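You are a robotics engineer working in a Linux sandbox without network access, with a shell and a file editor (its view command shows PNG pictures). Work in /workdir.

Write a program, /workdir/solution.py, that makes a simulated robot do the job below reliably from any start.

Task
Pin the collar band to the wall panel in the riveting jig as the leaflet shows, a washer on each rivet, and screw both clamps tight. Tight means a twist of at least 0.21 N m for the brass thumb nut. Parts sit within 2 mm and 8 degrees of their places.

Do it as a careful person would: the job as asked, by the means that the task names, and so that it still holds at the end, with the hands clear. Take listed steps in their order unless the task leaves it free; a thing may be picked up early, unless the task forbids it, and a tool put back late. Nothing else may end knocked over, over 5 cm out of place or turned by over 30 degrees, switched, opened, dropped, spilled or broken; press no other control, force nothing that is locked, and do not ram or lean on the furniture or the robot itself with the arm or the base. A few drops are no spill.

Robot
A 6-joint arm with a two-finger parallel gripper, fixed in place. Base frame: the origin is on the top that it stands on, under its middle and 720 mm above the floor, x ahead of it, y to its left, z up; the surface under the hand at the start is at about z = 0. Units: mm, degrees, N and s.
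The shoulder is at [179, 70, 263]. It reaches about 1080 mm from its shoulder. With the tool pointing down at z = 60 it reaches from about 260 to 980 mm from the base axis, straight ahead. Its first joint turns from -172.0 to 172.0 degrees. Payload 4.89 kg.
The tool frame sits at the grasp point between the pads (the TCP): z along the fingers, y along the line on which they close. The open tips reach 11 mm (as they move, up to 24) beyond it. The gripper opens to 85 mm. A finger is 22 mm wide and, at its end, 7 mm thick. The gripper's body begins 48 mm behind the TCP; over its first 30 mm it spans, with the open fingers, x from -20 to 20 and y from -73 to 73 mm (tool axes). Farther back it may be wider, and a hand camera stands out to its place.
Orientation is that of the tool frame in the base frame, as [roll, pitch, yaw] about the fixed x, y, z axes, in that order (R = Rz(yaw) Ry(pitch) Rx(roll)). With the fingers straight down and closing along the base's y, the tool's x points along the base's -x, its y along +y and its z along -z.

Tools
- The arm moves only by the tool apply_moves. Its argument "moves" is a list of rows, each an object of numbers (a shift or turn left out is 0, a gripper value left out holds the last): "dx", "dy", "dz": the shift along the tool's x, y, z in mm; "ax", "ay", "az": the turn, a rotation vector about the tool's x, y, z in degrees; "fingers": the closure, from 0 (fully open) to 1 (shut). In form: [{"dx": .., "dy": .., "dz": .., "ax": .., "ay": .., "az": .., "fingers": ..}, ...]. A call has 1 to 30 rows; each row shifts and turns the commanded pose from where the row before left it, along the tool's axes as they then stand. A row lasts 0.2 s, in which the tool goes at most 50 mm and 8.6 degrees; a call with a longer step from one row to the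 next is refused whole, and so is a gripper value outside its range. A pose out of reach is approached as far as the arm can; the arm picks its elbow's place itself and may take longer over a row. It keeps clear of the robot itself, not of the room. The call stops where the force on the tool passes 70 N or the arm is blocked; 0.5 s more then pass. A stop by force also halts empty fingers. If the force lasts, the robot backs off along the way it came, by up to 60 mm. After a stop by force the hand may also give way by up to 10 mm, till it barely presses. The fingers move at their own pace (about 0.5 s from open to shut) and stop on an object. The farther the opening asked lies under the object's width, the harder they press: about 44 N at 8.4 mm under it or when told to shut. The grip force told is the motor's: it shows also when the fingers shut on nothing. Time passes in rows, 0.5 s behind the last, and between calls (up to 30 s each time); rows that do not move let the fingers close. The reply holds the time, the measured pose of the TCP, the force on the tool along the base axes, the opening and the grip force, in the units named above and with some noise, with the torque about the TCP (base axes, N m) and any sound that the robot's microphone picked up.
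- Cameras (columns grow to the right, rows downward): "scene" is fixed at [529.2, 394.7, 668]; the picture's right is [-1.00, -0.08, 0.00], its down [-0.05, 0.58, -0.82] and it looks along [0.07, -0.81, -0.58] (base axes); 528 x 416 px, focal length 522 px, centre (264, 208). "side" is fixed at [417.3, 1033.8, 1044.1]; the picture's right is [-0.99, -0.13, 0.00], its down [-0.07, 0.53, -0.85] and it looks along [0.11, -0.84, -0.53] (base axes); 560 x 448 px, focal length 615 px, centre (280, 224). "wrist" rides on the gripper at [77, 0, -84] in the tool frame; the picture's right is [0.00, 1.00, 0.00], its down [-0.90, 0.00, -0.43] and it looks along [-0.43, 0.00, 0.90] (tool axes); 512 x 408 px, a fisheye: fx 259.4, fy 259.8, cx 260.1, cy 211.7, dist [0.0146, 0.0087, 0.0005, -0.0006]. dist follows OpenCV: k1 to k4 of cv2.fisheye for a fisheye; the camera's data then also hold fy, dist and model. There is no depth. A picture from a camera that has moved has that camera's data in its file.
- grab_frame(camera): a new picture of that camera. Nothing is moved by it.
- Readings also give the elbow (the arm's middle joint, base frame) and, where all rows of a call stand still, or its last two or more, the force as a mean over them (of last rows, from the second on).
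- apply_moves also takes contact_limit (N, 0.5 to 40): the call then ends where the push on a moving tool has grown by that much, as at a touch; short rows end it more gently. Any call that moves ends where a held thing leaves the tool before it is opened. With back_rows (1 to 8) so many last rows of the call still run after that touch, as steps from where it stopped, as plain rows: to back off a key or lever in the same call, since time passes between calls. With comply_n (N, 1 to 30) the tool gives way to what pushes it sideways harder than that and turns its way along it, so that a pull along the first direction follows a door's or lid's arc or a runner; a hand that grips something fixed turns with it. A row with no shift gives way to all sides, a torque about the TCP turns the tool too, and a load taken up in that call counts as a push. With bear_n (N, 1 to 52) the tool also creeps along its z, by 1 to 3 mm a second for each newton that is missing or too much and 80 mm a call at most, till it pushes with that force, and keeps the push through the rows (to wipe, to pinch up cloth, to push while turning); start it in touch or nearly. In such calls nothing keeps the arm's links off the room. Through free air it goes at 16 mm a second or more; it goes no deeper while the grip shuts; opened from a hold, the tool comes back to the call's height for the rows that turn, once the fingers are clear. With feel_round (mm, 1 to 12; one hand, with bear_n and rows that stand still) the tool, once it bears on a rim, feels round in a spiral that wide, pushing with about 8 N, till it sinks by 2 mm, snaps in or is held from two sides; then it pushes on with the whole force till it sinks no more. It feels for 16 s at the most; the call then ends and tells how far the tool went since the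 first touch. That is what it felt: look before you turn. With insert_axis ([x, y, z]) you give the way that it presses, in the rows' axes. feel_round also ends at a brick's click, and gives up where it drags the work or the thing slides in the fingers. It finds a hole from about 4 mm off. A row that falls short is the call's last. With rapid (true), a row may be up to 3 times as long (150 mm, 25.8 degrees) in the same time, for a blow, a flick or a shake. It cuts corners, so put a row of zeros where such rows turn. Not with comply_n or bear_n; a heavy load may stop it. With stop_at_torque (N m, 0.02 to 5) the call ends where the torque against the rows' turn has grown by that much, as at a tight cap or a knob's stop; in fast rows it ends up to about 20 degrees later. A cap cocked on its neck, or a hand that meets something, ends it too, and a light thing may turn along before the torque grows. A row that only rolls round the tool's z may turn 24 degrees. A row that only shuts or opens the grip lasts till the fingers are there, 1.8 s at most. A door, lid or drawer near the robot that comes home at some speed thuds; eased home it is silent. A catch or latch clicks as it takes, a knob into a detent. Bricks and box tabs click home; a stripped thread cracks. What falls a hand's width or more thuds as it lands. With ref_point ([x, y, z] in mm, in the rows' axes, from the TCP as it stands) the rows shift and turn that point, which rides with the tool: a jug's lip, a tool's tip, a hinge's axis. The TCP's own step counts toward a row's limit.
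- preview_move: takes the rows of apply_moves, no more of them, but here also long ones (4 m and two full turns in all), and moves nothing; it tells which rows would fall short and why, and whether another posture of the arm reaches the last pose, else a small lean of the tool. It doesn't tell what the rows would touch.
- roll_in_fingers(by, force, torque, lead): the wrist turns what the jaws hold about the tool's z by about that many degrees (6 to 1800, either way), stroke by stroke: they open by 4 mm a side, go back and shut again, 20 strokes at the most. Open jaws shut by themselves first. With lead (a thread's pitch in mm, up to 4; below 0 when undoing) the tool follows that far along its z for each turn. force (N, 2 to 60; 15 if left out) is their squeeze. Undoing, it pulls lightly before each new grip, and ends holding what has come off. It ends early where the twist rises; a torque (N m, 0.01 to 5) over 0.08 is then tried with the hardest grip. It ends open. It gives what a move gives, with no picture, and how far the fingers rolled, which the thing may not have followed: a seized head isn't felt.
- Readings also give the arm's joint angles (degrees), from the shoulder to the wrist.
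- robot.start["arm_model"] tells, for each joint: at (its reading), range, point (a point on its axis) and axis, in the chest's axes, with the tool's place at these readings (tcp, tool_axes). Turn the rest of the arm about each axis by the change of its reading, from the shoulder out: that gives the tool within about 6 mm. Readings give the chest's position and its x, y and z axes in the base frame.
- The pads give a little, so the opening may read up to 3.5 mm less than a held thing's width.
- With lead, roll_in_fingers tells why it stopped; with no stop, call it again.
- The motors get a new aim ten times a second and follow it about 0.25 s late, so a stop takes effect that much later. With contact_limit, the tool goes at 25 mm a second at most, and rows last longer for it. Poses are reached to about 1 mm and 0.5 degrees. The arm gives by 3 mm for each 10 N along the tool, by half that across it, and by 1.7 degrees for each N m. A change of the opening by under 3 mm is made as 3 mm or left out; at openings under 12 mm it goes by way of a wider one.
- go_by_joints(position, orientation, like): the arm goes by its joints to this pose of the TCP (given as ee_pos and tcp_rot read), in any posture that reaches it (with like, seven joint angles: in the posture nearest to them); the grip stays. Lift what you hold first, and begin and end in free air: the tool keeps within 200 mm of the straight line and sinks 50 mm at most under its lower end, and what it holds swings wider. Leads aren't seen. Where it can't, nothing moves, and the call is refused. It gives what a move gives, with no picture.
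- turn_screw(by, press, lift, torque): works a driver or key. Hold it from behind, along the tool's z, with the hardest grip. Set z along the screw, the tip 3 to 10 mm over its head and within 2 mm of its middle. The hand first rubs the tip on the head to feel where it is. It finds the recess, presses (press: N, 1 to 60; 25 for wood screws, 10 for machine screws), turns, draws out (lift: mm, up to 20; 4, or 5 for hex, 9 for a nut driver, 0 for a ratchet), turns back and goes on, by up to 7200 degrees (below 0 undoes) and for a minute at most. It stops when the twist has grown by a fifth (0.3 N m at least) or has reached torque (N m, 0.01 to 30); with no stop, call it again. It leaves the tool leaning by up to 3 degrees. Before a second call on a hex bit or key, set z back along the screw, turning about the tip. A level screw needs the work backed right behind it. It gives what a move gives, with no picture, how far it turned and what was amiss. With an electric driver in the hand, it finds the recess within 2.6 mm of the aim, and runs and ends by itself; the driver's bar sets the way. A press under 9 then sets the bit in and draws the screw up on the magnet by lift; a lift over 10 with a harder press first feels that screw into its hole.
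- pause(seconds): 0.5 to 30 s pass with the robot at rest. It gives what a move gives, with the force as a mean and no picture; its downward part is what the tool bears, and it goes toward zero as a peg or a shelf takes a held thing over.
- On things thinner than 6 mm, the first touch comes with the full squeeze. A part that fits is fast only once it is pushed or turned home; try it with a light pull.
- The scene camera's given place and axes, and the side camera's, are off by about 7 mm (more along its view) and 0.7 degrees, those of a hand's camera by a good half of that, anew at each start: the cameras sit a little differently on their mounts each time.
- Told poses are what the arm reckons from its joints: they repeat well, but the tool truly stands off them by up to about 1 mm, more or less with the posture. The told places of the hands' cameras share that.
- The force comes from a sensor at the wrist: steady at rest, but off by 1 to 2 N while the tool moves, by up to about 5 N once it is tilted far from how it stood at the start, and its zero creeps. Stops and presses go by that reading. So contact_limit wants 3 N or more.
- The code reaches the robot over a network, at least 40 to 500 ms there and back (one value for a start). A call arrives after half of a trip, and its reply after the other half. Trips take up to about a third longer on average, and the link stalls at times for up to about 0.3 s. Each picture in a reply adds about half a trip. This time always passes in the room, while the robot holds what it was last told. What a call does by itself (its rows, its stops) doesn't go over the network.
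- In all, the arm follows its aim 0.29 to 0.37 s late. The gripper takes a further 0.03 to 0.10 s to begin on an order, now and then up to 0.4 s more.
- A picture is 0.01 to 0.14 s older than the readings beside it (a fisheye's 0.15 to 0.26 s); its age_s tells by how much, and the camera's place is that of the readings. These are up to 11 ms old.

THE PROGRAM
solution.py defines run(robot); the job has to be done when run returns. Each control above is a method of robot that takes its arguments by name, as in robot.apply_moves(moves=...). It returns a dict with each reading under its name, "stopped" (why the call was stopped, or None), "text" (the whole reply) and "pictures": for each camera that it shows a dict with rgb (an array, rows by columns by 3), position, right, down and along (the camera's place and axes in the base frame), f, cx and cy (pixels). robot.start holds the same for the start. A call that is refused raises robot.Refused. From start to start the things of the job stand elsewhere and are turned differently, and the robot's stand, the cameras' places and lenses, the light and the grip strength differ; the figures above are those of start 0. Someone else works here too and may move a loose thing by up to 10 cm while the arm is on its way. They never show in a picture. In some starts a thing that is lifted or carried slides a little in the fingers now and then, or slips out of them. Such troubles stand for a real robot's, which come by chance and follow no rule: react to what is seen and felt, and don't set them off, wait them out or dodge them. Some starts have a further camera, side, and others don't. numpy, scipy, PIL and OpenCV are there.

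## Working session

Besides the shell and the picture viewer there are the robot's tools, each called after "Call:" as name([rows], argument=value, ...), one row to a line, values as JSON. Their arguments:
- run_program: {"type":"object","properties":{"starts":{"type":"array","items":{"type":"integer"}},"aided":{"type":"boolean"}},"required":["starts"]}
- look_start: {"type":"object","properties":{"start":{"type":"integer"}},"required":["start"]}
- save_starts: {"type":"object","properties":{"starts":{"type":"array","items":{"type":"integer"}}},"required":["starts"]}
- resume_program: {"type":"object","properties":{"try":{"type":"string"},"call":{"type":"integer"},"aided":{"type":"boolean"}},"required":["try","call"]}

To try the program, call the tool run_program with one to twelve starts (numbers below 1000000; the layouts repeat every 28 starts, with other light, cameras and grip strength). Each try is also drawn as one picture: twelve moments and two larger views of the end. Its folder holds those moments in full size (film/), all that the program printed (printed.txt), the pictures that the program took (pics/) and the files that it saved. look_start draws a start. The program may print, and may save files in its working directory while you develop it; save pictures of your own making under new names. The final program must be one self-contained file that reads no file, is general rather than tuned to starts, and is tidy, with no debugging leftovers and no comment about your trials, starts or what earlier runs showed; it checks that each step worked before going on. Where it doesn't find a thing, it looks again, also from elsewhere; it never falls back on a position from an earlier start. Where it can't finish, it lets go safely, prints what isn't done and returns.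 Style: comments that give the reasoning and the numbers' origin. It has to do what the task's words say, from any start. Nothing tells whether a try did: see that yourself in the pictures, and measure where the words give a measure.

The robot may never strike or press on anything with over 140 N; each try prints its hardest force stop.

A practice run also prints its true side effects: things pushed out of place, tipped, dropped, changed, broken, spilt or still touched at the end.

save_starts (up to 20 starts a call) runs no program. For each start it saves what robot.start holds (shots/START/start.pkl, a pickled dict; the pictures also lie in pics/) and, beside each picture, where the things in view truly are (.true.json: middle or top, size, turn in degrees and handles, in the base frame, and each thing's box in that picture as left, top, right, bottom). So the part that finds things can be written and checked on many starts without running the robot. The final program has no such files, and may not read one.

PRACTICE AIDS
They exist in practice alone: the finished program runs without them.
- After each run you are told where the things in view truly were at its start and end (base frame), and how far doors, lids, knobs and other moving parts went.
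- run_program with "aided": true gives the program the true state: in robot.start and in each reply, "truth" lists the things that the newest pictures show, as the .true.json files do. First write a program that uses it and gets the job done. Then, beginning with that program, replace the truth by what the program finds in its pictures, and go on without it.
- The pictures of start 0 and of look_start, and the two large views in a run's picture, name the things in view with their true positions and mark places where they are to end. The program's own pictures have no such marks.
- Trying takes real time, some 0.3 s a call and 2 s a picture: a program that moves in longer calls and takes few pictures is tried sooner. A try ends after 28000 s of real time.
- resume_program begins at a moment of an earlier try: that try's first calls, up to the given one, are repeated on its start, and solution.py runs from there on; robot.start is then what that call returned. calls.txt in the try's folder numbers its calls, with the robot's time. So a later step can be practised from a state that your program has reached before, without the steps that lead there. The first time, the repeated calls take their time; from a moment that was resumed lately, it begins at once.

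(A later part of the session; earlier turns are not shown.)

```bash
cd /workdir && wc -l src/*.py dev/*.py && cat src/10_base.py src/20_arm.py
```

```text
   83 src/10_base.py
  114 src/20_arm.py
  233 src/25_shapes.py
   73 src/30_view.py
   77 src/35_fit.py
   43 src/40_board.py
  183 src/45_parts.py
  127 src/50_cell.py
   46 dev/collect.py
   35 dev/collect2.py
   22 dev/fake.py
   51 dev/lib.py
   55 dev/meas.py
 1142 total
import functools
import itertools

import cv2
import numpy as np
from scipy import ndimage
from scipy.optimize import least_squares
from scipy.spatial import cKDTree
from scipy.spatial.transform import Rotation


# ---------------------------------------------------------------------------
# Geometry. Millimetres and degrees; a pose is a 4 x 4 matrix.
# ---------------------------------------------------------------------------

X, Y, Z = np.eye(3)


def unit(v):
    return v / np.maximum(np.linalg.norm(v, axis=-1, keepdims=True), 1e-9)


def pose(position=(0, 0, 0), axes=np.eye(3)):
    result = np.eye(4)
    result[:3, :3], result[:3, 3] = axes, position
    return result


def shift(x=0.0, y=0.0, z=0.0):
    return pose((x, y, z))


def raised(t, height):
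    return shift(z=height) @ t


def turn(vector):
    """The pose that turns by this rotation vector."""
    return pose(axes=cv2.Rodrigues(np.radians(np.asarray(vector, float)))[0])


def turn_of(t):
    return Rotation.from_matrix(t[:3, :3]).as_rotvec(degrees=True)


def nudge(six):
    """The pose given by a shift and a rotation vector."""
    return shift(*six[:3]) @ turn(six[3:])


def inverse(t):
    return pose(-t[:3, :3].T @ t[:3, 3], t[:3, :3].T)


def carry(t, points):
    return np.asarray(points, float) @ t[:3, :3].T + t[:3, 3]


def angle(a, b):
    return np.degrees(np.arccos(np.clip(np.dot(unit(a), unit(b)), -1, 1)))


def heading(v):
    return np.degrees(np.arctan2(v[1], v[0]))


def wrap(degrees):
    return (degrees + 180) % 360 - 180


def bend(a, b):
    """The shortest turn that takes direction a to direction b."""
    axis = np.cross(a, b)
    return turn(unit(axis if np.linalg.norm(axis) > 1e-9 else np.cross(a, X + 2 * Y)) * angle(a, b))


def hand_down(yaw, pitch=0.0):
    """Fingers down, the camera's side towards yaw; a pitch raises the camera's side."""
    return turn(Z * yaw) @ turn(X * 180) @ turn(Y * pitch)


class Trouble(Exception):
    """A step did not go as planned; the text says what was seen or felt."""


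# ---------------------------------------------------------------------------
# The arm
# ---------------------------------------------------------------------------

def tip_reach(gap):
    """How far the fingertips stand beyond the TCP: 11 mm open, up to 24.5 mm near shut.

    The fingers swing on links 57.5 mm long that stand upright at a gap of 11.4 mm."""
    return np.sqrt(57.5 ** 2 - (gap / 2 - 5.7) ** 2) - 33.0


class Arm:
    """Kinematics and motion. Every move starts from the measured pose, so errors don't add up."""

    ROW_MM, ROW_DEG = 45.0, 8.0   # a row may take 50 mm and 8.6 degrees

    def __init__(self, robot):
        self.robot, self.state = robot, robot.start
        model = robot.start["arm_model"]
        points = np.array(model["point"])
        self.hub = points[0] + robot.start["chest position"]
        self.upper = np.linalg.norm(np.cross(points[3] - points[1], model["axis"][1]))
        self.fore = np.linalg.norm(np.cross(points[4] - points[3], model["axis"][1]))
        self.side = (points[5] - points[0]) @ model["axis"][1]
        self.knuckle = abs((points[6] - points[5]) @ model["axis"][5])
        self.length = abs((model["tcp"] - points[5]) @ model["axis"][6])
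        self.limits = np.delete(np.array(model["range"]), 2, axis=0)   # the third entry is no joint

    @property
    def pose(self):
        axes = Rotation.from_euler("xyz", self.state["tcp_rot"], degrees=True).as_matrix()
        return pose(self.state["ee_pos"], axes)

    @property
    def gap(self):
        return self.state["finger_gap"]

    @property
    def force(self):
        return np.array(self.state["contact_force"])

    def solve(self, t, spare=6.0):
        """Joint angles and joint places for a tool pose, in the posture of the start.

        None if the arm would be within spare mm of full stretch or a joint near its stop."""
        wrist = t[:3, 3] - self.length * t[:3, 2] - self.hub
        radius = np.hypot(wrist[0], wrist[1])
        if radius < self.side + 30:
            return None
        swing = np.arctan2(wrist[1], wrist[0]) - np.arcsin(self.side / radius)
        out, left = np.array([np.cos(swing), np.sin(swing), 0]), np.array([-np.sin(swing), np.cos(swing), 0])
        link = unit(np.cross(t[:3, 2], left))
        r, h = (wrist - self.knuckle * link) @ out, (wrist - self.knuckle * link)[2]
        span = np.hypot(r, h)
        if not abs(self.upper - self.fore) < span < self.upper + self.fore - spare:
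            return None
        elbow = np.arccos((span ** 2 - self.upper ** 2 - self.fore ** 2) / (2 * self.upper * self.fore))
        lift = np.arctan2(r, h) - np.arctan2(self.fore * np.sin(elbow), self.upper + self.fore * np.cos(elbow))
        nod = lift + elbow + np.arctan2(link[2], link @ out)
        roll = np.arctan2(t[:3, 2] @ np.cross(t[:3, 0], link), -link @ t[:3, 0])
        q = np.degrees([swing, lift, elbow, nod, np.arccos(t[:3, 2] @ left), roll])
        if np.any(q < self.limits[:, 0] + spare / 3) or np.any(q > self.limits[:, 1] - spare / 3):
            return None
        crook = self.upper * (np.sin(lift) * out + np.cos(lift) * Z)   # the upper arm runs 150 mm beside it
        places = [crook + 150 * left, crook, r * out + h * Z, wrist - self.knuckle * link, wrist]
        return q, np.array(places) + self.hub

    def path(self, start, goal, spare=2.0):
        """Row-sized poses along a straight line, rolling the way that the last joint allows."""
        leans = [turn_of(bend(-Z, t[:3, 2])) for t in (start, goal)]
        yaws = [heading((turn(-lean) @ t)[:3, 0]) for lean, t in zip(leans, (start, goal))]
        short = wrap(yaws[1] - yaws[0])
        for spin in (short, short - np.copysign(360, short)):
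            turning = abs(spin) + np.linalg.norm(leans[1] - leans[0])
            count = int(max(np.linalg.norm(goal[:3, 3] - start[:3, 3]) / self.ROW_MM, turning / self.ROW_DEG)) + 1
            poses = [shift(*(start[:3, 3] + k * (goal[:3, 3] - start[:3, 3])))
                     @ turn(leans[0] + k * (leans[1] - leans[0])) @ hand_down(yaws[0] + k * spin)
                     for k in np.arange(1, count + 1) / count]
            solved = [self.solve(t, spare) for t in poses]
            if all(solved):
                first = self.solve(start, 0)
                rolls = [s[0][5] for s in ([first] if first else []) + solved]
                if np.abs(np.diff(rolls)).max(initial=0) < 90:
                    return poses
        return None

    def send(self, rows, **options):
        for first in range(0, len(rows), 30):
            self.state = self.robot.apply_moves(moves=rows[first:first + 30], **options)
            if self.state["stopped"]:
                break
        return self.state["stopped"]

    def follow(self, poses, rest=0, **options):
        rows, last = [], self.pose
        for t in poses:
            step = inverse(last) @ t
            rows.append(dict(zip(("dx", "dy", "dz", "ax", "ay", "az"), map(float, (*step[:3, 3], *turn_of(step))))))
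            last = t
        return self.send(rows + [{}] * rest, **options)

    def go(self, *goals, rest=0, **options):
        poses = []
        for goal in goals:
            leg = self.path(poses[-1] if poses else self.pose, goal)
            if leg is None:
                raise Trouble("the arm can't reach the way there")
            poses += leg
        return self.follow(poses, rest, **options)

    def open_to(self, gap):
        self.send([{"fingers": float(np.clip(1 - gap / 85, 0, 1))}])
```

```bash
cd /workdir && cat src/25_shapes.py src/30_view.py
```

```text
# ---------------------------------------------------------------------------
# Shapes: convex solids that serve for finding, for hiding and for keeping clear
# ---------------------------------------------------------------------------

class Solid:
    """A convex body between two rings of corners, anticlockwise as seen from above."""

    def __init__(self, low, high):
        self.low, self.high = np.array(low, float), np.array(high, float)
        self.round = len(low) > 8
        sides = unit(np.cross(np.roll(self.low, -1, 0) - self.low, self.high - self.low))
        self.normals = np.vstack([sides, -Z, Z])
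        self.offsets = np.einsum("ij,ij->i", self.normals, np.vstack([self.low, self.low[:1], self.high[:1]]))
        self.corners = np.vstack([self.low, self.high])
        self.middle = self.corners.mean(0)
        self.radius = np.linalg.norm(self.corners - self.middle, axis=1).max()
        self.box = self.corners.min(0), self.corners.max(0)

    def distance(self, points):
        """Below zero inside; outside, never more than the true distance."""
        return (points @ self.normals.T - self.offsets).max(-1)

    def entry(self, eye, rays):
        """How far each ray runs till it enters the body; infinity if it passes by or only grazes."""
        rate = rays @ self.normals.T
        cross = (self.offsets - 0.05 - self.normals @ eye) / np.where(np.abs(rate) < 1e-9, 1e-9, rate)
        enter = np.where(rate <= -1e-9, cross, 0).max(1)
        return np.where(enter < np.where(rate > -1e-9, cross, np.inf).min(1), enter, np.inf)

    def edges(self, step):
        """Rows of (point, direction, the normals of both faces, is it a crease)."""
        count = len(self.low)
        for i in range(count):
            j = (i + 1) % count
            for a, b, other, crease in ((self.low[i], self.low[j], -2, True), (self.high[i], self.high[j], -1, True),
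                                        (self.low[i], self.high[i], (i - 1) % count, not self.round)):
                for k in fractions(np.linalg.norm(b - a), step):
                    yield a + k * (b - a), unit(b - a), self.normals[i], self.normals[other], crease

    def skin(self, step):
        """Rows of (point, normal, area)."""
        count = len(self.low)
        for i in range(count):
            j = (i + 1) % count
            for (a, b, c, d), face in (((self.low[i], self.low[j], self.high[i], self.high[j]), i),
                                       ((self.low[i], self.low[j], *[self.low.mean(0)] * 2), -2),
                                       ((self.high[i], self.high[j], *[self.high.mean(0)] * 2), -1)):
                along, across = fractions(np.linalg.norm(b - a), step), fractions(np.linalg.norm(c + d - a - b) / 2, step)
                for s, t in itertools.product(along, across):
                    near, far = a + s * (b - a), c + s * (d - c)
                    area = np.linalg.norm(np.cross(b - a + t * (d - c - b + a), far - near))
                    yield near + t * (far - near), self.normals[face], area / len(along) / len(across)


def inside(points, box, margin):
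    return np.all((points > box[0] - margin) & (points < box[1] + margin), axis=-1)


def fractions(length, step):
    count = max(1, round(length / step))
    return (np.arange(count) + 0.5) / count


def ring(x, y, z, radius, count=20):
    """A polygon whose sides' middles lie on the circle."""
    a = np.arange(count) * 2 * np.pi / count
    return np.column_stack([np.cos(a), np.sin(a), 0 * a]) * radius / np.cos(np.pi / count) + (x, y, z)


def post(x, y, z0, z1, radius, top_radius=None):
    return Solid(ring(x, y, z0, radius), ring(x, y, z1, top_radius or radius))


def prism(outline, z0, z1):
    return Solid([(*p, z0) for p in outline], [(*p, z1) for p in outline])


def block(x0, x1, y0, y1, z0, z1):
    return prism([(x0, y0), (x1, y0), (x1, y1), (x0, y1)], z0, z1)


def mark(corners, step=3.0):
    """Edge rows of a closed line drawn on an upper face: a hole's rim, a painted patch."""
    corners = np.array(corners, float)
    return [(a + k * (b - a), unit(b - a), Z, Z, True)
            for a, b in zip(corners, np.roll(corners, -1, 0)) for k in fractions(np.linalg.norm(b - a), step)]


class Shape:
    """Solids and marks, sampled into the edges that a camera can see, and the colours that it shows."""

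    def __init__(self, name, solids, colours=(), marks=(), step=3.0):
        self.name, self.solids, self.colours = name, solids, colours
        self.corners = np.vstack([s.corners for s in solids])
        self.box = self.corners.min(0), self.corners.max(0)
        self.middle = np.mean(self.box, axis=0)
        self.radius = np.linalg.norm(self.corners - self.middle, axis=1).max()
        rows = [row for s in solids for row in s.edges(step)] + list(marks)
        self.edge, self.direction, self.face_a, self.face_b, self.crease = map(np.array, zip(*rows))

    def distance(self, points):
        return np.min([s.distance(points) for s in self.solids], axis=0)


class Part(Shape):
    """A loose part's shape. Its frame lies in the middle of its underside, under its (middle) hole.

    paint(point, normal) gives the colour at a place, and rests are the angles by which it can
    lie tipped about its y axis on a flat top."""

    def __init__(self, name, solids, colours, marks, step, paint=None, rests=(0,)):
        super().__init__(name, solids, colours, marks, step)
        self.round, self.rests = solids[0].round, rests
        skin, normal, area = map(np.array, zip(*[row for s in solids for row in s.skin(step / 3)]))
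        area[self.distance(skin + 0.1 * normal) <= 0] = 0
        chosen = np.searchsorted(np.cumsum(area), fractions(160, 1) * area.sum())   # 160 points of equal share
        self.skin, self.normal, self.area = skin[chosen], normal[chosen], area.sum() / 160
        self.paint = np.array([paint(p, n) if paint else colours[0] for p, n in zip(self.skin, self.normal)])


class Thing:
    """A shape somewhere in the base frame."""

    def __init__(self, shape, where):
        self.shape, self.pose = shape, where

    @property
    def middle(self):
        return carry(self.pose, self.shape.middle)

    @property
    def tilt(self):
        return angle(self.pose[:3, 2], Z)

    def entry(self, eye, rays):
        eye, rays = carry(inverse(self.pose), eye), rays @ self.pose[:3, :3]
        depth = np.full(len(rays), np.inf)
        for s in self.shape.solids:
            tangent = np.sum((s.middle - eye) ** 2) - s.radius ** 2   # only rays within its sphere can meet it
            near = np.flatnonzero(rays @ (s.middle - eye) > (np.sqrt(tangent) if tangent > 0 else -np.inf))
            if len(near):
                depth[near] = np.minimum(depth[near], s.entry(eye, rays[near]))
        return depth

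    def hides(self, points, eye):
        return self.entry(eye, unit(points - eye)) < np.linalg.norm(points - eye, axis=1) - 0.2

    def clearance(self, points, within):
        """The least distance of any of the points, or within if that is less."""
        points = carry(inverse(self.pose), points)
        points = points[inside(points, self.shape.box, within)]
        for s in self.shape.solids:
            near = inside(points, s.box, within)
            if near.any():
                within = max(min(within, s.distance(points[near]).min()), 0.0)
        return within

    def gap_to(self, other, within):
        """The same between two things: where convex bodies meet, an edge of one enters the other."""
        if self.shape.radius < other.shape.radius:
            return other.gap_to(self, within)
        if not inside(carry(inverse(self.pose), other.middle), self.shape.box, other.shape.radius + within):
            return within
        within = self.clearance(carry(other.pose, other.shape.edge), within)
        return other.clearance(carry(self.pose, self.shape.edge), within)


# The kit's dimensions, measured from close pictures to about 0.2 mm. The board's frame lies on
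# the bench under the jig's middle pocket: x along the pockets towards the washer pegs, y towards
# the leaflet. Where the board is, and where any loose part is, is found anew in each run.
BOARD_TOP, JIG_TOP, POCKET_FLOOR, SHEET = 12.0, 30.0, 28.5, 1.5
POCKETS = np.arange(-2, 3) * 40.0
PEGS = 297.3 + np.arange(-2, 3) * 46.0
STUDS, STUD_TOP = (-123.5, 123.5), 56.0
RIVET_LENGTH, WASHER_THICK, CLAMP_HIGH, NUT_HIGH = 21.0, 1.6, 14.0, 15.0
COPPER, BRASS, RED, BLACK, GROUND, STEEL, WOOD = range(7)
ANY_COLOUR = tuple(range(7))


def holes(z, radius):
    return [row for x in POCKETS for row in mark(ring(x, 0, z, radius, 12))]


BENCH = Shape("bench", [block(-700, 1200, -400, 400, -30, 0)], step=2000)
WALLS = Shape("walls", [block(-900, 1800, 400, 900, 0, 1500), block(-1200, -685, -900, 900, 0, 1500)], ANY_COLOUR, step=2000)
LEAFLET = Shape("leaflet", [Solid([(-520, 202, 0), (-65, 202, 0), (-65, 400, 0), (-520, 400, 0)],
                                  [(-520, 358, 270), (-65, 358, 270), (-65, 400, 270), (-520, 400, 270)])], ANY_COLOUR, step=100)
BOARD = Shape("board", [block(-420, 420, -116, 184, 0, BOARD_TOP)], step=10)
JIG = Shape("jig", [block(-155, 155, -40, 75, BOARD_TOP, JIG_TOP)], (STEEL,), step=5)
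POSTS = Shape("studs and guide pins", [post(x, 0, JIG_TOP, STUD_TOP, 4) for x in STUDS]
              + [post(x, y, JIG_TOP, 38.5, 2.5) for x in (-144, 144) for y in (-14.5, 14.5)], (STEEL, BLACK), step=5)
WOODWORK = Shape("cups, pegs and rails", [post(x, 59.5, BOARD_TOP, 20, 10.4) for x in PEGS]
                 + [s for x in PEGS for s in (post(x, 4.5, BOARD_TOP, 24, 5), post(x, 4.5, 24, 28, 2.6))]
                 + [s for x in (235.3, 360.3) for s in (post(x, 129.4, BOARD_TOP, 20, 9), post(x, 129.4, 20, 26, 3.2))]
                 + [post(x, 141, BOARD_TOP, 19, 3.2) for x in (-44, 46)]
                 + [block(x - 5, x + 5, -25, 160, BOARD_TOP, 20) for x in (-357.5, -238)], (WOOD,), step=8)
# What is only a matter of colour: the board's wooden sides, the jig's red label and the board's white one.
TRIM = [Shape("sides", [block(x - 0.3, x + 0.3, -116, 184, 0, BOARD_TOP) for x in (-420, 420)]
              + [block(-420, 420, y - 0.3, y + 0.3, 0, BOARD_TOP) for y in (-116, 184)], (WOOD,), step=2000),
        Shape("label", [block(-50, 50, -40.3, -39, 14, 28)], (RED, COPPER), step=2000),
        Shape("lettering", [block(-415, -320, -114, -92, 11, 12.2)], (STEEL,), step=2000)]
# The robot's own stand, in the base frame: plate, column and camera mast.
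STAND = Shape("stand", [block(-130, 157, -217, 142, 0, 103), post(60, 0, 100, 330, 80), post(-90, -172, 100, 1200, 45)],
              ANY_COLOUR, step=100)

RIVET = Part("rivet", [post(0, 0, 0, 1.5, 6), post(0, 0, 1.5, 19, 3), post(0, 0, 19, RIVET_LENGTH, 3, 2)], (COPPER,), (), 2,
             rests=(0, 100))
WASHER = Part("washer", [post(0, 0, 0, WASHER_THICK, 8)], (COPPER,), mark(ring(0, 0, WASHER_THICK, 3.6, 12)), 2,
              lambda p, n: GROUND if np.hypot(*p[:2]) < 3.6 else COPPER)
NUT = Part("nut", [post(0, 0, 4, NUT_HIGH, 13.7), post(0, 0, 0, 4, 6.5)], (BRASS, BLACK), mark(ring(0, 0, NUT_HIGH, 4.2, 12)), 3,
           lambda p, n: GROUND if np.hypot(*p[:2]) < 4.2 else BRASS, rests=(0, 90, 180))
CLAMP = Part("clamp", [prism([(-27, -11), (15, -11), (24.6, -5.6), (24.6, 5.6), (15, 11), (-27, 11)], 3, CLAMP_HIGH),
                       block(-27, -19, -11, 11, 0, 3)], (BLACK, RED),
             mark(ring(0, 0, CLAMP_HIGH, 4.25, 12)) + mark([(15.3, -9, CLAMP_HIGH), (15.3, 9, CLAMP_HIGH)], 4), 3,
             lambda p, n: RED if p[0] > 15.3 and n[2] > 0.5 else BLACK, rests=(3.5,))
PANEL = Part("panel", [block(-110, 110, -14, 69, 0, SHEET), block(-110, 110, 67.5, 69, SHEET, 16.5)], (COPPER,),
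             holes(SHEET, 3.25), 6)
BAND = Part("band", [block(-110, 110, -21, 13, 0, SHEET), block(-110, 110, -21, -19.5, SHEET, 14)], (COPPER,),
            holes(SHEET, 3.25), 6)


@functools.lru_cache(maxsize=None)
def hand_shape(gap):
    """The hand in the tool frame. All behind the fingers is drawn about 5 mm too large."""
    tip, half = tip_reach(gap), gap / 2
    paired = [(11, half, half + 8, tip - 38, tip), (8, half, half + 13.5, tip - 40, tip - 10),   # pad, bracket
              (14, half, half + 14, tip - 52, tip - 37), (20, 0, half + 33, -80, tip - 44),      # knuckle, links
              (20, 0, 73, -80, -48)]
    solids = [block(-x, x, *sorted((side * y0, side * y1)), z0, z1) for x, y0, y1, z0, z1 in paired for side in (-1, 1)]
    return Shape("hand", solids + [post(0, 0, -200, -74, 45), block(-67, -38, -25, 25, -135, -70),   # body, side box
                                   block(38, 106, -25, 25, -135, -74)], step=5)                      # camera


# ---------------------------------------------------------------------------
# Pictures
# ---------------------------------------------------------------------------

class View:
    """A picture with its camera: x to the right, y down, z along the view."""

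    def __init__(self, picture, hand=None, gap=85.0, mount=np.eye(4)):
        self.rgb = picture["rgb"].astype(np.float32)
        self.light = (self.rgb / 255) ** 1.5 + 0.002   # on this scale a blurred edge stays where it is
        u, _, vt = np.linalg.svd(np.column_stack([picture[k] for k in ("right", "down", "along")]))
        self.told = pose(picture["position"], u @ vt)
        self.focal = np.array([picture["f"], picture.get("fy", picture["f"])])
        self.centre = np.array([picture["cx"], picture["cy"]])
        self.dist = np.array(picture["dist"]) if picture.get("model") == "fisheye" else None
        self.hand, self.gap, self.tint = hand, gap, None
        self.mount(mount)

    @property
    def eye(self):
        return self.camera[:3, 3]

    def mount(self, error):
        """Sets the camera off its told place, and marks with 1 in open where it sees the room."""
        self.camera = self.told @ error
        self.open = np.zeros(self.rgb.shape[:2], np.float32)
        self.open[4:-4, 4:-4] = 1
        if self.dist is not None:   # the fisheye's corners are black from 61 degrees on
            self.open[np.hypot(*(np.indices(self.open.shape)[::-1] - self.centre[:, None, None])) > 1.04 * self.focal[0]] = 0
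        if self.hand is not None:
            fingers = np.zeros(self.open.shape, np.uint8)
            for solid in hand_shape(round(self.gap)).solids[:10]:
                outline = np.round(self.project(carry(self.hand, solid.corners))).astype(np.int32)
                cv2.fillConvexPoly(fingers, cv2.convexHull(outline), 1)
            self.open *= 1 - grown(fingers, 3 if error[:3, 3].any() else 14)   # wider while the error is unknown

    def project(self, points, camera=None):
        p = carry(inverse(self.camera if camera is None else camera), points)
        if self.dist is None:
            return p[..., :2] / np.maximum(p[..., 2:], 1e-3) * self.focal + self.centre
        r = np.hypot(p[..., 0], p[..., 1]) + 1e-9
        theta = np.arctan2(r, p[..., 2])
        spread = theta * np.polyval([*self.dist[::-1], 1], np.minimum(theta, 1.6) ** 2)
        return p[..., :2] * (spread / r)[..., None] * self.focal + self.centre

    def rays(self, pixels):
        """The directions in which pixels of the hand's fisheye look."""
        p = (pixels - self.centre) / self.focal
        theta = spread = np.linalg.norm(p, axis=-1, keepdims=True)
        for _ in range(4):
            theta = spread / np.polyval([*self.dist[::-1], 1], theta ** 2)
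        return np.concatenate([unit(p) * np.sin(theta), np.cos(theta)], -1) @ self.camera[:3, :3].T

    def shows(self, points, things):
        seen = sample(self.open, self.project(points)) > 0.99
        for thing in things:
            if seen.any():
                seen[seen] = ~thing.hides(points[seen], self.eye)
        return seen


def grown(mask, margin):
    return cv2.dilate(mask.astype(np.uint8), cv2.getStructuringElement(cv2.MORPH_ELLIPSE, (2 * margin + 1,) * 2))


def sample(image, pixels):
    """Bilinear values of an image at an array of pixel positions."""
    flat = pixels.reshape(-1, 2).astype(np.float32)
    padded = np.resize(flat, (len(flat) // 1024 + 1, 1024, 2))   # remap takes 32767 a side at most
    values = cv2.remap(image, padded, None, cv2.INTER_LINEAR, borderMode=cv2.BORDER_REPLICATE)
    return values.reshape(-1, *image.shape[2:])[:len(flat)].reshape(pixels.shape[:-1] + image.shape[2:])
```

```bash
cd /workdir && cat src/35_fit.py src/40_board.py src/45_parts.py
```

```text
# ---------------------------------------------------------------------------
# Fitting shapes to the edges in pictures
# ---------------------------------------------------------------------------

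def visible_edges(thing, view, others):
    """The indices of those edge points of a thing that the view should show."""
    shape = thing.shape
    rays = carry(inverse(thing.pose), view.eye) - shape.edge
    front_a, front_b = np.sum(rays * shape.face_a, 1) > 0, np.sum(rays * shape.face_b, 1) > 0
    chosen = np.flatnonzero((front_a != front_b) | (front_a & shape.crease))
    return chosen[view.shows(carry(thing.pose, shape.edge[chosen]), (thing, *others))]


def find_edges(view, points, directions, reach):
    """For each point of a line, the picture's edge up to reach pixels across it: place, normal, strength."""
    pixels = view.project(points)
    along = unit(view.project(points + 0.1 * directions) - pixels)
    across = along[:, ::-1] * (1, -1)
    steps = np.arange(-reach - 1, reach + 1.01, 0.5)
    strips = (pixels[:, None, None] + steps[:, None, None] * across[:, None, None]
              + np.array([-1, 0, 1.0])[:, None] * along[:, None, None])
    profile = sample(view.light, strips).mean(2)
    slope = np.linalg.norm(profile[:, 2:] - profile[:, :-2], axis=-1) / np.linalg.norm(profile.mean(1, keepdims=True), axis=-1)
    slope = ndimage.gaussian_filter1d(slope, 1, axis=1, mode="nearest")
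    before, here, after, steps = slope[:, :-2], slope[:, 1:-1], slope[:, 2:], steps[2:-2]
    peaks = here * (here >= np.maximum(before, after)) * np.exp(-(steps / reach) ** 2)
    best = np.arange(len(points)), peaks.argmax(1)
    fraction = (before - after)[best] / np.minimum((before - 2 * here + after)[best], -1e-9)
    offset = steps[best[1]] + 0.25 * np.clip(fraction, -1, 1)
    return pixels + offset[:, None] * across, across, peaks[best]


def fit_edges(arrange, slack, reaches):
    """Adjusts some numbers, zero give or take slack, till the shapes' edges lie on the pictures'.

    arrange(numbers) lists (thing, view, camera pose, what may hide the thing). Returns the numbers
    and, for each entry of that list, the share of its edge points that an edge bears out."""
    slack = np.asarray(slack, float)
    free, numbers = np.flatnonzero(slack), np.zeros(len(slack))
    for reach in reaches:
        matches = []
        for thing, view, camera, others in arrange(numbers):
            view.camera = camera
            chosen = visible_edges(thing, view, others)
            points = thing.shape.edge[chosen]
            matches.append((points, *find_edges(view, carry(thing.pose, points),
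                                                thing.shape.direction[chosen] @ thing.pose[:3, :3].T, reach)))

        def misses(trial):
            return [np.sum((view.project(carry(thing.pose, points), camera) - pixels) * across, 1)
                    for (thing, view, camera, _), (points, pixels, across, _) in zip(arrange(trial), matches)]

        # Steps of a few per cent in brightness are grain. Neighbouring points err alike, so
        # each counts as good to half a pixel only.
        trust = np.concatenate([np.clip(m[3] / 0.04 - 0.5, 0, 1) for m in matches]) / 0.5 ** 2
        miss = np.concatenate(misses(numbers))
        rates = np.column_stack([(np.concatenate(misses(numbers + 0.01 * np.eye(len(slack))[i])) - miss) / 0.01 for i in free])
        step = np.zeros(len(free))
        for scale in (reach, reach / 2, reach / 3, reach / 3):
            weighted = rates.T * trust / (1 + ((miss + rates @ step) / scale) ** 2) ** 2
            step = -np.linalg.solve(weighted @ rates + np.diag(slack[free] ** -2),
                                    weighted @ miss + numbers[free] / slack[free] ** 2)
        numbers[free] += step
    return numbers, [np.sum((np.abs(miss) < 0.8) & (m[3] > 0.03)) / max(len(miss), 8) for miss, m in zip(misses(numbers), matches)]


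def fit_thing(thing, views, others, slack, reaches=(4, 3, 2, 2, 1.5)):
    """The thing moved onto its edges, and how well they fit. slack is along and about its own axes."""
    centre = shift(*thing.shape.middle)

    def moved(numbers):
        return Thing(thing.shape, thing.pose @ centre @ nudge(numbers) @ inverse(centre))

    numbers, shares = fit_edges(lambda n: [(moved(n), v, v.camera, others) for v in views], slack, reaches)
    return moved(numbers), np.mean(shares)


# ---------------------------------------------------------------------------
# Finding the board
# ---------------------------------------------------------------------------

def flat_grid(xs, ys, z):
    return np.stack(np.broadcast_arrays(xs[None, :], ys[:, None], z), -1)


def board_map(points):
    """What greenness and redness say for a board at the origin: weights for both at each point."""
    x, y = points[..., 0], points[..., 1]
    outside = np.maximum(np.abs(x) - 420, np.abs(y - 34) - 150)
    by_leaflet = (y > 200) & (x < -40)
    green = np.where(outside > 0, 1.0 * (outside < 50) * ~by_leaflet, np.where(outside > -50, -1.0, -0.3))
    jig = np.maximum(np.abs(x) - 155, np.abs(y - 17.5) - 57.5)
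    sheets = (np.abs(x + 298) < 110) & ((np.abs(y - 107) < 42) | (np.abs(y - 1) < 17))
    return np.stack([green, 1.5 * (jig < 0) + 1.5 * sheets - 1.5 * (jig > 0) * (jig < 30) * ~sheets], -1)


def search_board(views, middle, reach, yaws, cell):
    """The board pose that fits the pictures best: a grey slab on green, the jig and the copper on it."""
    steps = np.arange(-reach - 520, reach + 520, cell)
    ground = flat_grid(middle[0] + steps, middle[1] + steps, 18.0)
    seen = np.zeros(ground.shape[:2] + (2,), np.float32)
    for view in views:
        pixels = view.project(ground)
        valid = (sample(view.open, pixels) > 0.5).astype(np.float32)
        r, g, b = np.moveaxis(np.log(sample(cv2.blur(view.rgb, (3, 3)), pixels) + 8), -1, 0)
        # The bench is about 0.2 greener than grey and the board 0.05, whatever the light's warmth.
        seen[..., 0] += valid * np.clip((g - (r + b) / 2 - 0.11) / 0.05, -1, 1)
        around = cv2.blur(valid * (r - g), (int(200 / cell),) * 2) / (cv2.blur(valid, (int(200 / cell),) * 2) + 1e-3)
        seen[..., 1] += valid * np.clip((r - g - around) / 0.1, -1, 1)
    half = int(520 / cell)
    patch = flat_grid(*[np.arange(-half, half + 1) * cell] * 2, 0.0)
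    best = -np.inf, None
    for yaw in yaws:
        score = cv2.matchTemplate(seen, board_map(carry(turn(-Z * yaw), patch)).astype(np.float32), cv2.TM_CCORR)
        row, column = np.unravel_index(score.argmax(), score.shape)
        if score.max() > best[0]:
            best = score.max(), shift(*ground[row + half, column + half, :2]) @ turn(Z * yaw)
    return best[1]


# ---------------------------------------------------------------------------
# Finding loose parts: colour says roughly where and how they lie, edges say exactly
# ---------------------------------------------------------------------------

# A tint is log(R/G), log(B/G) and log(G), each less the board's, which takes out the light and the
# camera's cast. Each material's pixels lie along lines between two tints, within a range of
# brightness; glare draws the metals towards white, and deep shadow has no tint at all.
TINTS = [(COPPER, (0.21, -0.15), (0.44, -0.28), -2.0, 1.5), (COPPER, (0.04, 0.06), (0.21, -0.15), 0.42, 1.5),
         (COPPER, (0.07, -0.04), (0.20, -0.21), 0.42, 1.5),
         (BRASS, (0.16, -0.32), (0.28, -0.60), -2.0, 1.5), (BRASS, (0.08, 0.02), (0.16, -0.32), 0.5, 1.5),
         (RED, (0.45, -0.02), (1.00, -0.14), -2.0, 0.5),
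         (BLACK, (0.05, 0.05), (0.30, 0.02), -3.0, 0.0), (BLACK, (0.00, 0.00), (0.06, 0.06), -3.0, -0.9),
         (GROUND, (0.00, 0.00), (-0.10, -0.08), -0.7, 0.5),
         (STEEL, (0.00, 0.00), (0.12, -0.04), -1.5, 1.5), (STEEL, (0.03, 0.07), (0.10, -0.02), 0.2, 1.5),
         (WOOD, (0.00, 0.00), (0.24, -0.21), -1.5, 1.5)]


def take_tint(view, board, things):
    """Works out a view's tints, from the colour that the bare board has in it."""
    spots = carry(board, flat_grid(np.arange(-410, 411, 8.0), np.arange(-105, 176, 8.0), BOARD_TOP).reshape(-1, 3))
    spots = spots[view.shows(spots, things)]
    smooth = cv2.GaussianBlur(view.rgb, (0, 0), 0.7)
    grey = np.median(sample(smooth, view.project(spots)), 0) if len(spots) > 10 else np.median(smooth[view.open > 0], 0)
    r, g, b = np.moveaxis(np.log((smooth / grey + 0.07) / 1.07), -1, 0)
    view.tint = np.stack([r - g, b - g, g], -1).astype(np.float32)


def evidence(view, rays, things):
    """For a grid of rays: the depth of what is known, and how far (-1 to 1) each colour shows beyond that."""
    pixels = view.project(view.eye + rays)
    a, b, bright = np.moveaxis(sample(view.tint, pixels), -1, 0)
    unlike = np.full((len(ANY_COLOUR), *a.shape), np.inf, np.float32)
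    for colour, (a0, b0), (a1, b1), low, high in TINTS:
        k = np.clip(((a - a0) * (a1 - a0) + (b - b0) * (b1 - b0)) / ((a1 - a0) ** 2 + (b1 - b0) ** 2), 0, 1)
        off = np.hypot(a - a0 - k * (a1 - a0), b - b0 - k * (b1 - b0)) + 0.3 * np.abs(bright - np.clip(bright, low, high))
        unlike[colour] = np.minimum(unlike[colour], off)
    depth, expected = np.full(a.shape, np.inf), unlike[GROUND]
    for thing in things:
        entry = thing.entry(view.eye, rays.reshape(-1, 3)).reshape(a.shape)
        depth = np.minimum(depth, entry)
        if thing.shape.colours and np.isfinite(entry).any():
            expected = np.where(grown(np.isfinite(entry), 2), np.minimum(expected, unlike[list(thing.shape.colours)].min(0)), expected)
    own = np.maximum(unlike[:GROUND] - 0.012, 0)
    shown = np.clip(1.5 * (expected - own) / (expected + own + 0.02) - (own - own.min(0)) / 0.05, -1, 1)
    is_open = sample(view.open, pixels) > 0.99
    return np.where(is_open, depth, 0), np.concatenate([shown, -shown[:BLACK].max(0, keepdims=True)]) * is_open


def blobs(view, things):
    """Patches of unexplained colour: (the shapes that it may be, about where, area in square mm)."""
    rays = view.rays(flat_grid(*[np.arange(0, n, 2.0) for n in view.open.shape[::-1]], 0.0)[..., :2])
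    depth, shown = evidence(view, rays, things)
    for colour, least, shapes in ((COPPER, 25, (RIVET, WASHER)), (BRASS, 100, (NUT,)), (BLACK, 150, (CLAMP,))):
        mask = (shown[colour] > 0.4) & (depth < 450) & (rays[..., 2] < -0.45)
        labels, count = ndimage.label(mask | (colour == BLACK) & (shown[RED] > 0.4) & (depth < 450))
        for label, window in enumerate(ndimage.find_objects(labels), 1):
            pixels = labels[window] == label
            far, ray = np.median(depth[window][pixels]), unit(rays[window][pixels].mean(0))
            area = pixels.sum() * (2 * far / view.focal[0]) ** 2
            if area > least:
                yield (PANEL, BAND) if colour == COPPER and area > 900 else shapes, view.eye + ray * (far - 6), area


class Patch:
    """The evidence round a point, as a small pinhole picture in which many poses are quickly scored."""

    SIZE = 96

    def __init__(self, view, point, radius, things):
        self.camera = pose(view.eye, bend(Z, point - view.eye)[:3, :3])
        self.focal = self.SIZE / 2 * np.linalg.norm(point - view.eye) / radius
        rays = unit(flat_grid(*[np.arange(self.SIZE) - self.SIZE / 2 + 0.5] * 2, self.focal))
        depth, shown = evidence(view, rays @ self.camera[:3, :3].T, things)
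        self.depth = (depth * rays[..., 2]).astype(np.float32)
        self.depth[[0, -1]] = self.depth[:, [0, -1]] = 0
        self.shown = shown.astype(np.float32)

    def score(self, shape, places, axes):
        """For each pose of the shape's middle: the evidence under its skin, and the area in view."""
        axes = (self.camera[:3, :3].T @ axes).astype(np.float32)
        places = carry(inverse(self.camera), places).astype(np.float32)
        x, y, z = np.moveaxis(axes @ (shape.skin - shape.middle).T.astype(np.float32) + places[..., None], 1, 0)
        facing = np.maximum(-(unit(places)[:, None] @ axes)[:, 0] @ shape.normal.T.astype(np.float32), 0)
        row, column = (np.clip(v * (self.focal / z) + self.SIZE / 2, 0, self.SIZE - 1).astype(np.intp) for v in (y, x))
        cell = row * self.SIZE + column
        facing *= z < self.depth.ravel()[cell] + 2
        return np.array([np.sum(facing * self.shown.ravel()[cell + shape.paint * self.SIZE ** 2], 1), facing.sum(1)]) * shape.area


def search_pose(shape, patches, seed, level):
    """The pose near the seed that covers most of the shape's colours and least else: score, share, thing.

    Each way of resting is tried by itself, and last any tilt, which has to do clearly better."""
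    random = np.random.default_rng(0)
    results = []
    for rest in (*shape.rests, None):
        if rest is None:
            axes = np.concatenate([Rotation.random(500, random).as_matrix(), [r[2].pose[:3, :3] for r in results]])
            places = np.vstack([seed + random.normal(0, 3, (500, 3)), [r[2].middle for r in results]])
        else:
            axes = Rotation.from_euler("yz", [(rest, yaw) for yaw in random.uniform(0, 360, 600)], degrees=True).as_matrix()
            places = seed + random.normal(0, 1, (600, 3)) * (4 + shape.radius / 6, 4 + shape.radius / 6, 3)
        for spread in (2 + shape.radius / 8) * 0.74 ** np.arange(11 if rest is None else 9):
            score, area = np.sum([patch.score(shape, places, axes) for patch in patches], axis=0)
            lowest = places[:, 2] + (axes[:, 2] @ (shape.corners - shape.middle).T).min(1)
            # A faint pull towards the surface settles what a single view leaves open.
            best = np.argsort(0.1 * shape.radius * np.abs(lowest - level) - score)[:20]
            found = Thing(shape, pose(places[best[0]], axes[best[0]]) @ shift(*-shape.middle))
            result = score[best[0]] * (0.92 if rest is None else 0.97 if rest > 10 else 1), score[best[0]] / (area[best[0]] + 1), found
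            steps = random.normal(0, spread, (20, 14, 6)) * (np.arange(14) > 0)[:, None]
            twists = steps[..., 3:].reshape(-1, 3) / shape.radius * ((1.5, 1.5, 1.5) if rest is None else (0, 0, 1.5))
            places = (places[best, None] + steps[..., :3]).reshape(-1, 3)
            axes = Rotation.from_rotvec(twists).as_matrix() @ np.repeat(axes[best], 14, 0)
        results.append(result)
    return max(results, key=lambda result: result[0])


def unspun(thing):
    """A round part's spin can't be seen; this takes the one that leaves its y axis level."""
    if not thing.shape.round:
        return thing
    up = thing.pose[:3, 2]
    return Thing(thing.shape, shift(*thing.pose[:3, 3]) @ turn(Z * heading(up)) @ turn(Y * thing.tilt))


def tops_under(thing, others):
    """The heights of the level tops under a thing."""
    spots = carry(thing.pose, thing.shape.middle + 0.6 * (thing.shape.edge - thing.shape.middle))
    return [carry(other.pose, s.high)[:, 2].mean() for other in others if other.tilt < 1 and other.shape not in TRIM
            for s in other.shape.solids
            if np.any(s.distance(carry(inverse(other.pose), spots) * (1, 1, 0) + (0, 0, s.box[1][2])) < 0.5)]


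def refine(thing, views, others):
    """Fits a part to its edges. One that nearly rests on a level top is taken to rest there."""
    shape = thing.shape
    spin = 0 if shape.round else 6
    reaches = (4, 3, 2, 1.5) if shape.radius < 50 else (10, 6, 4, 3, 2, 1.5)
    free, free_share = fit_thing(thing, views, others, (2, 2, 2, 5, 5, spin), reaches)
    free = unspun(free)
    for rest in shape.rests:
        lying = turn(Z * heading(free.pose[:3, 2 if 45 < rest < 135 else 0])) @ turn(Y * rest)
        resting = shift(*free.middle) @ lying @ shift(*-shape.middle)
        lowest = carry(resting, shape.corners)[:, 2].min()
        drop = min((lowest - top for top in tops_under(Thing(shape, resting), others)), key=abs, default=np.inf)
        if angle(lying[:3, 2], free.pose[:3, 2]) < (20 if shape is WASHER else 8) and abs(drop) < 2:
            flat, share = fit_level(Thing(shape, raised(resting, -drop)), views, others)
            if share > free_share - 0.08:
                return flat, share, True
    return free, free_share, False


def fit_level(thing, views, others, reaches=(3, 2, 1.5)):
    """Fits a thing that may only slide and turn on the level."""
    def moved(n):
        return Thing(thing.shape, shift(*thing.middle) @ nudge(n) @ shift(*-thing.middle) @ thing.pose)

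    upright = thing.shape.round and abs(thing.pose[2, 2]) > 0.99
    numbers, shares = fit_edges(lambda n: [(moved(n), v, v.camera, others) for v in views],
                                (2, 2, 0, 0, 0, 0 if upright else 5), reaches)
    return moved(numbers), np.mean(shares)


def find_parts(views, known, wanted):
    """The parts that the views show beside the known things, at places for which wanted() holds."""
    found, tried = [], []
    for view in views:
        for shapes, seed, _ in sorted(blobs(view, known + found), key=lambda blob: -blob[2]):
            if not wanted(seed) or any(s is shapes[0] and np.linalg.norm(seed - p) < 6 for s, p in tried):
                continue
            tried.append((shapes[0], seed))
            near = sorted((v for v in views if v.shows(seed[None] + 4 * Z, known)[0] or v is view),
                          key=lambda v: np.linalg.norm(v.eye - seed))[:4]
            patches = [Patch(v, seed, 1.5 * shapes[0].radius + 16, known + found) for v in near]
            level = seed[2] - min(thing.entry(seed, -Z[None])[0] for thing in known)
            score, share, thing = max((search_pose(shape, patches, seed, level) for shape in shapes), key=lambda r: r[0])
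            if share > 0.35 and score > 0.1 * 160 * thing.shape.area:
                thing, edge_share, rests = refine(thing, near, [t for t in known + found if t.shape not in TRIM])
                thing.info = (round(score), round(share, 2), round(edge_share, 2), rests, len(near))
                found.append(thing)
    return found
```

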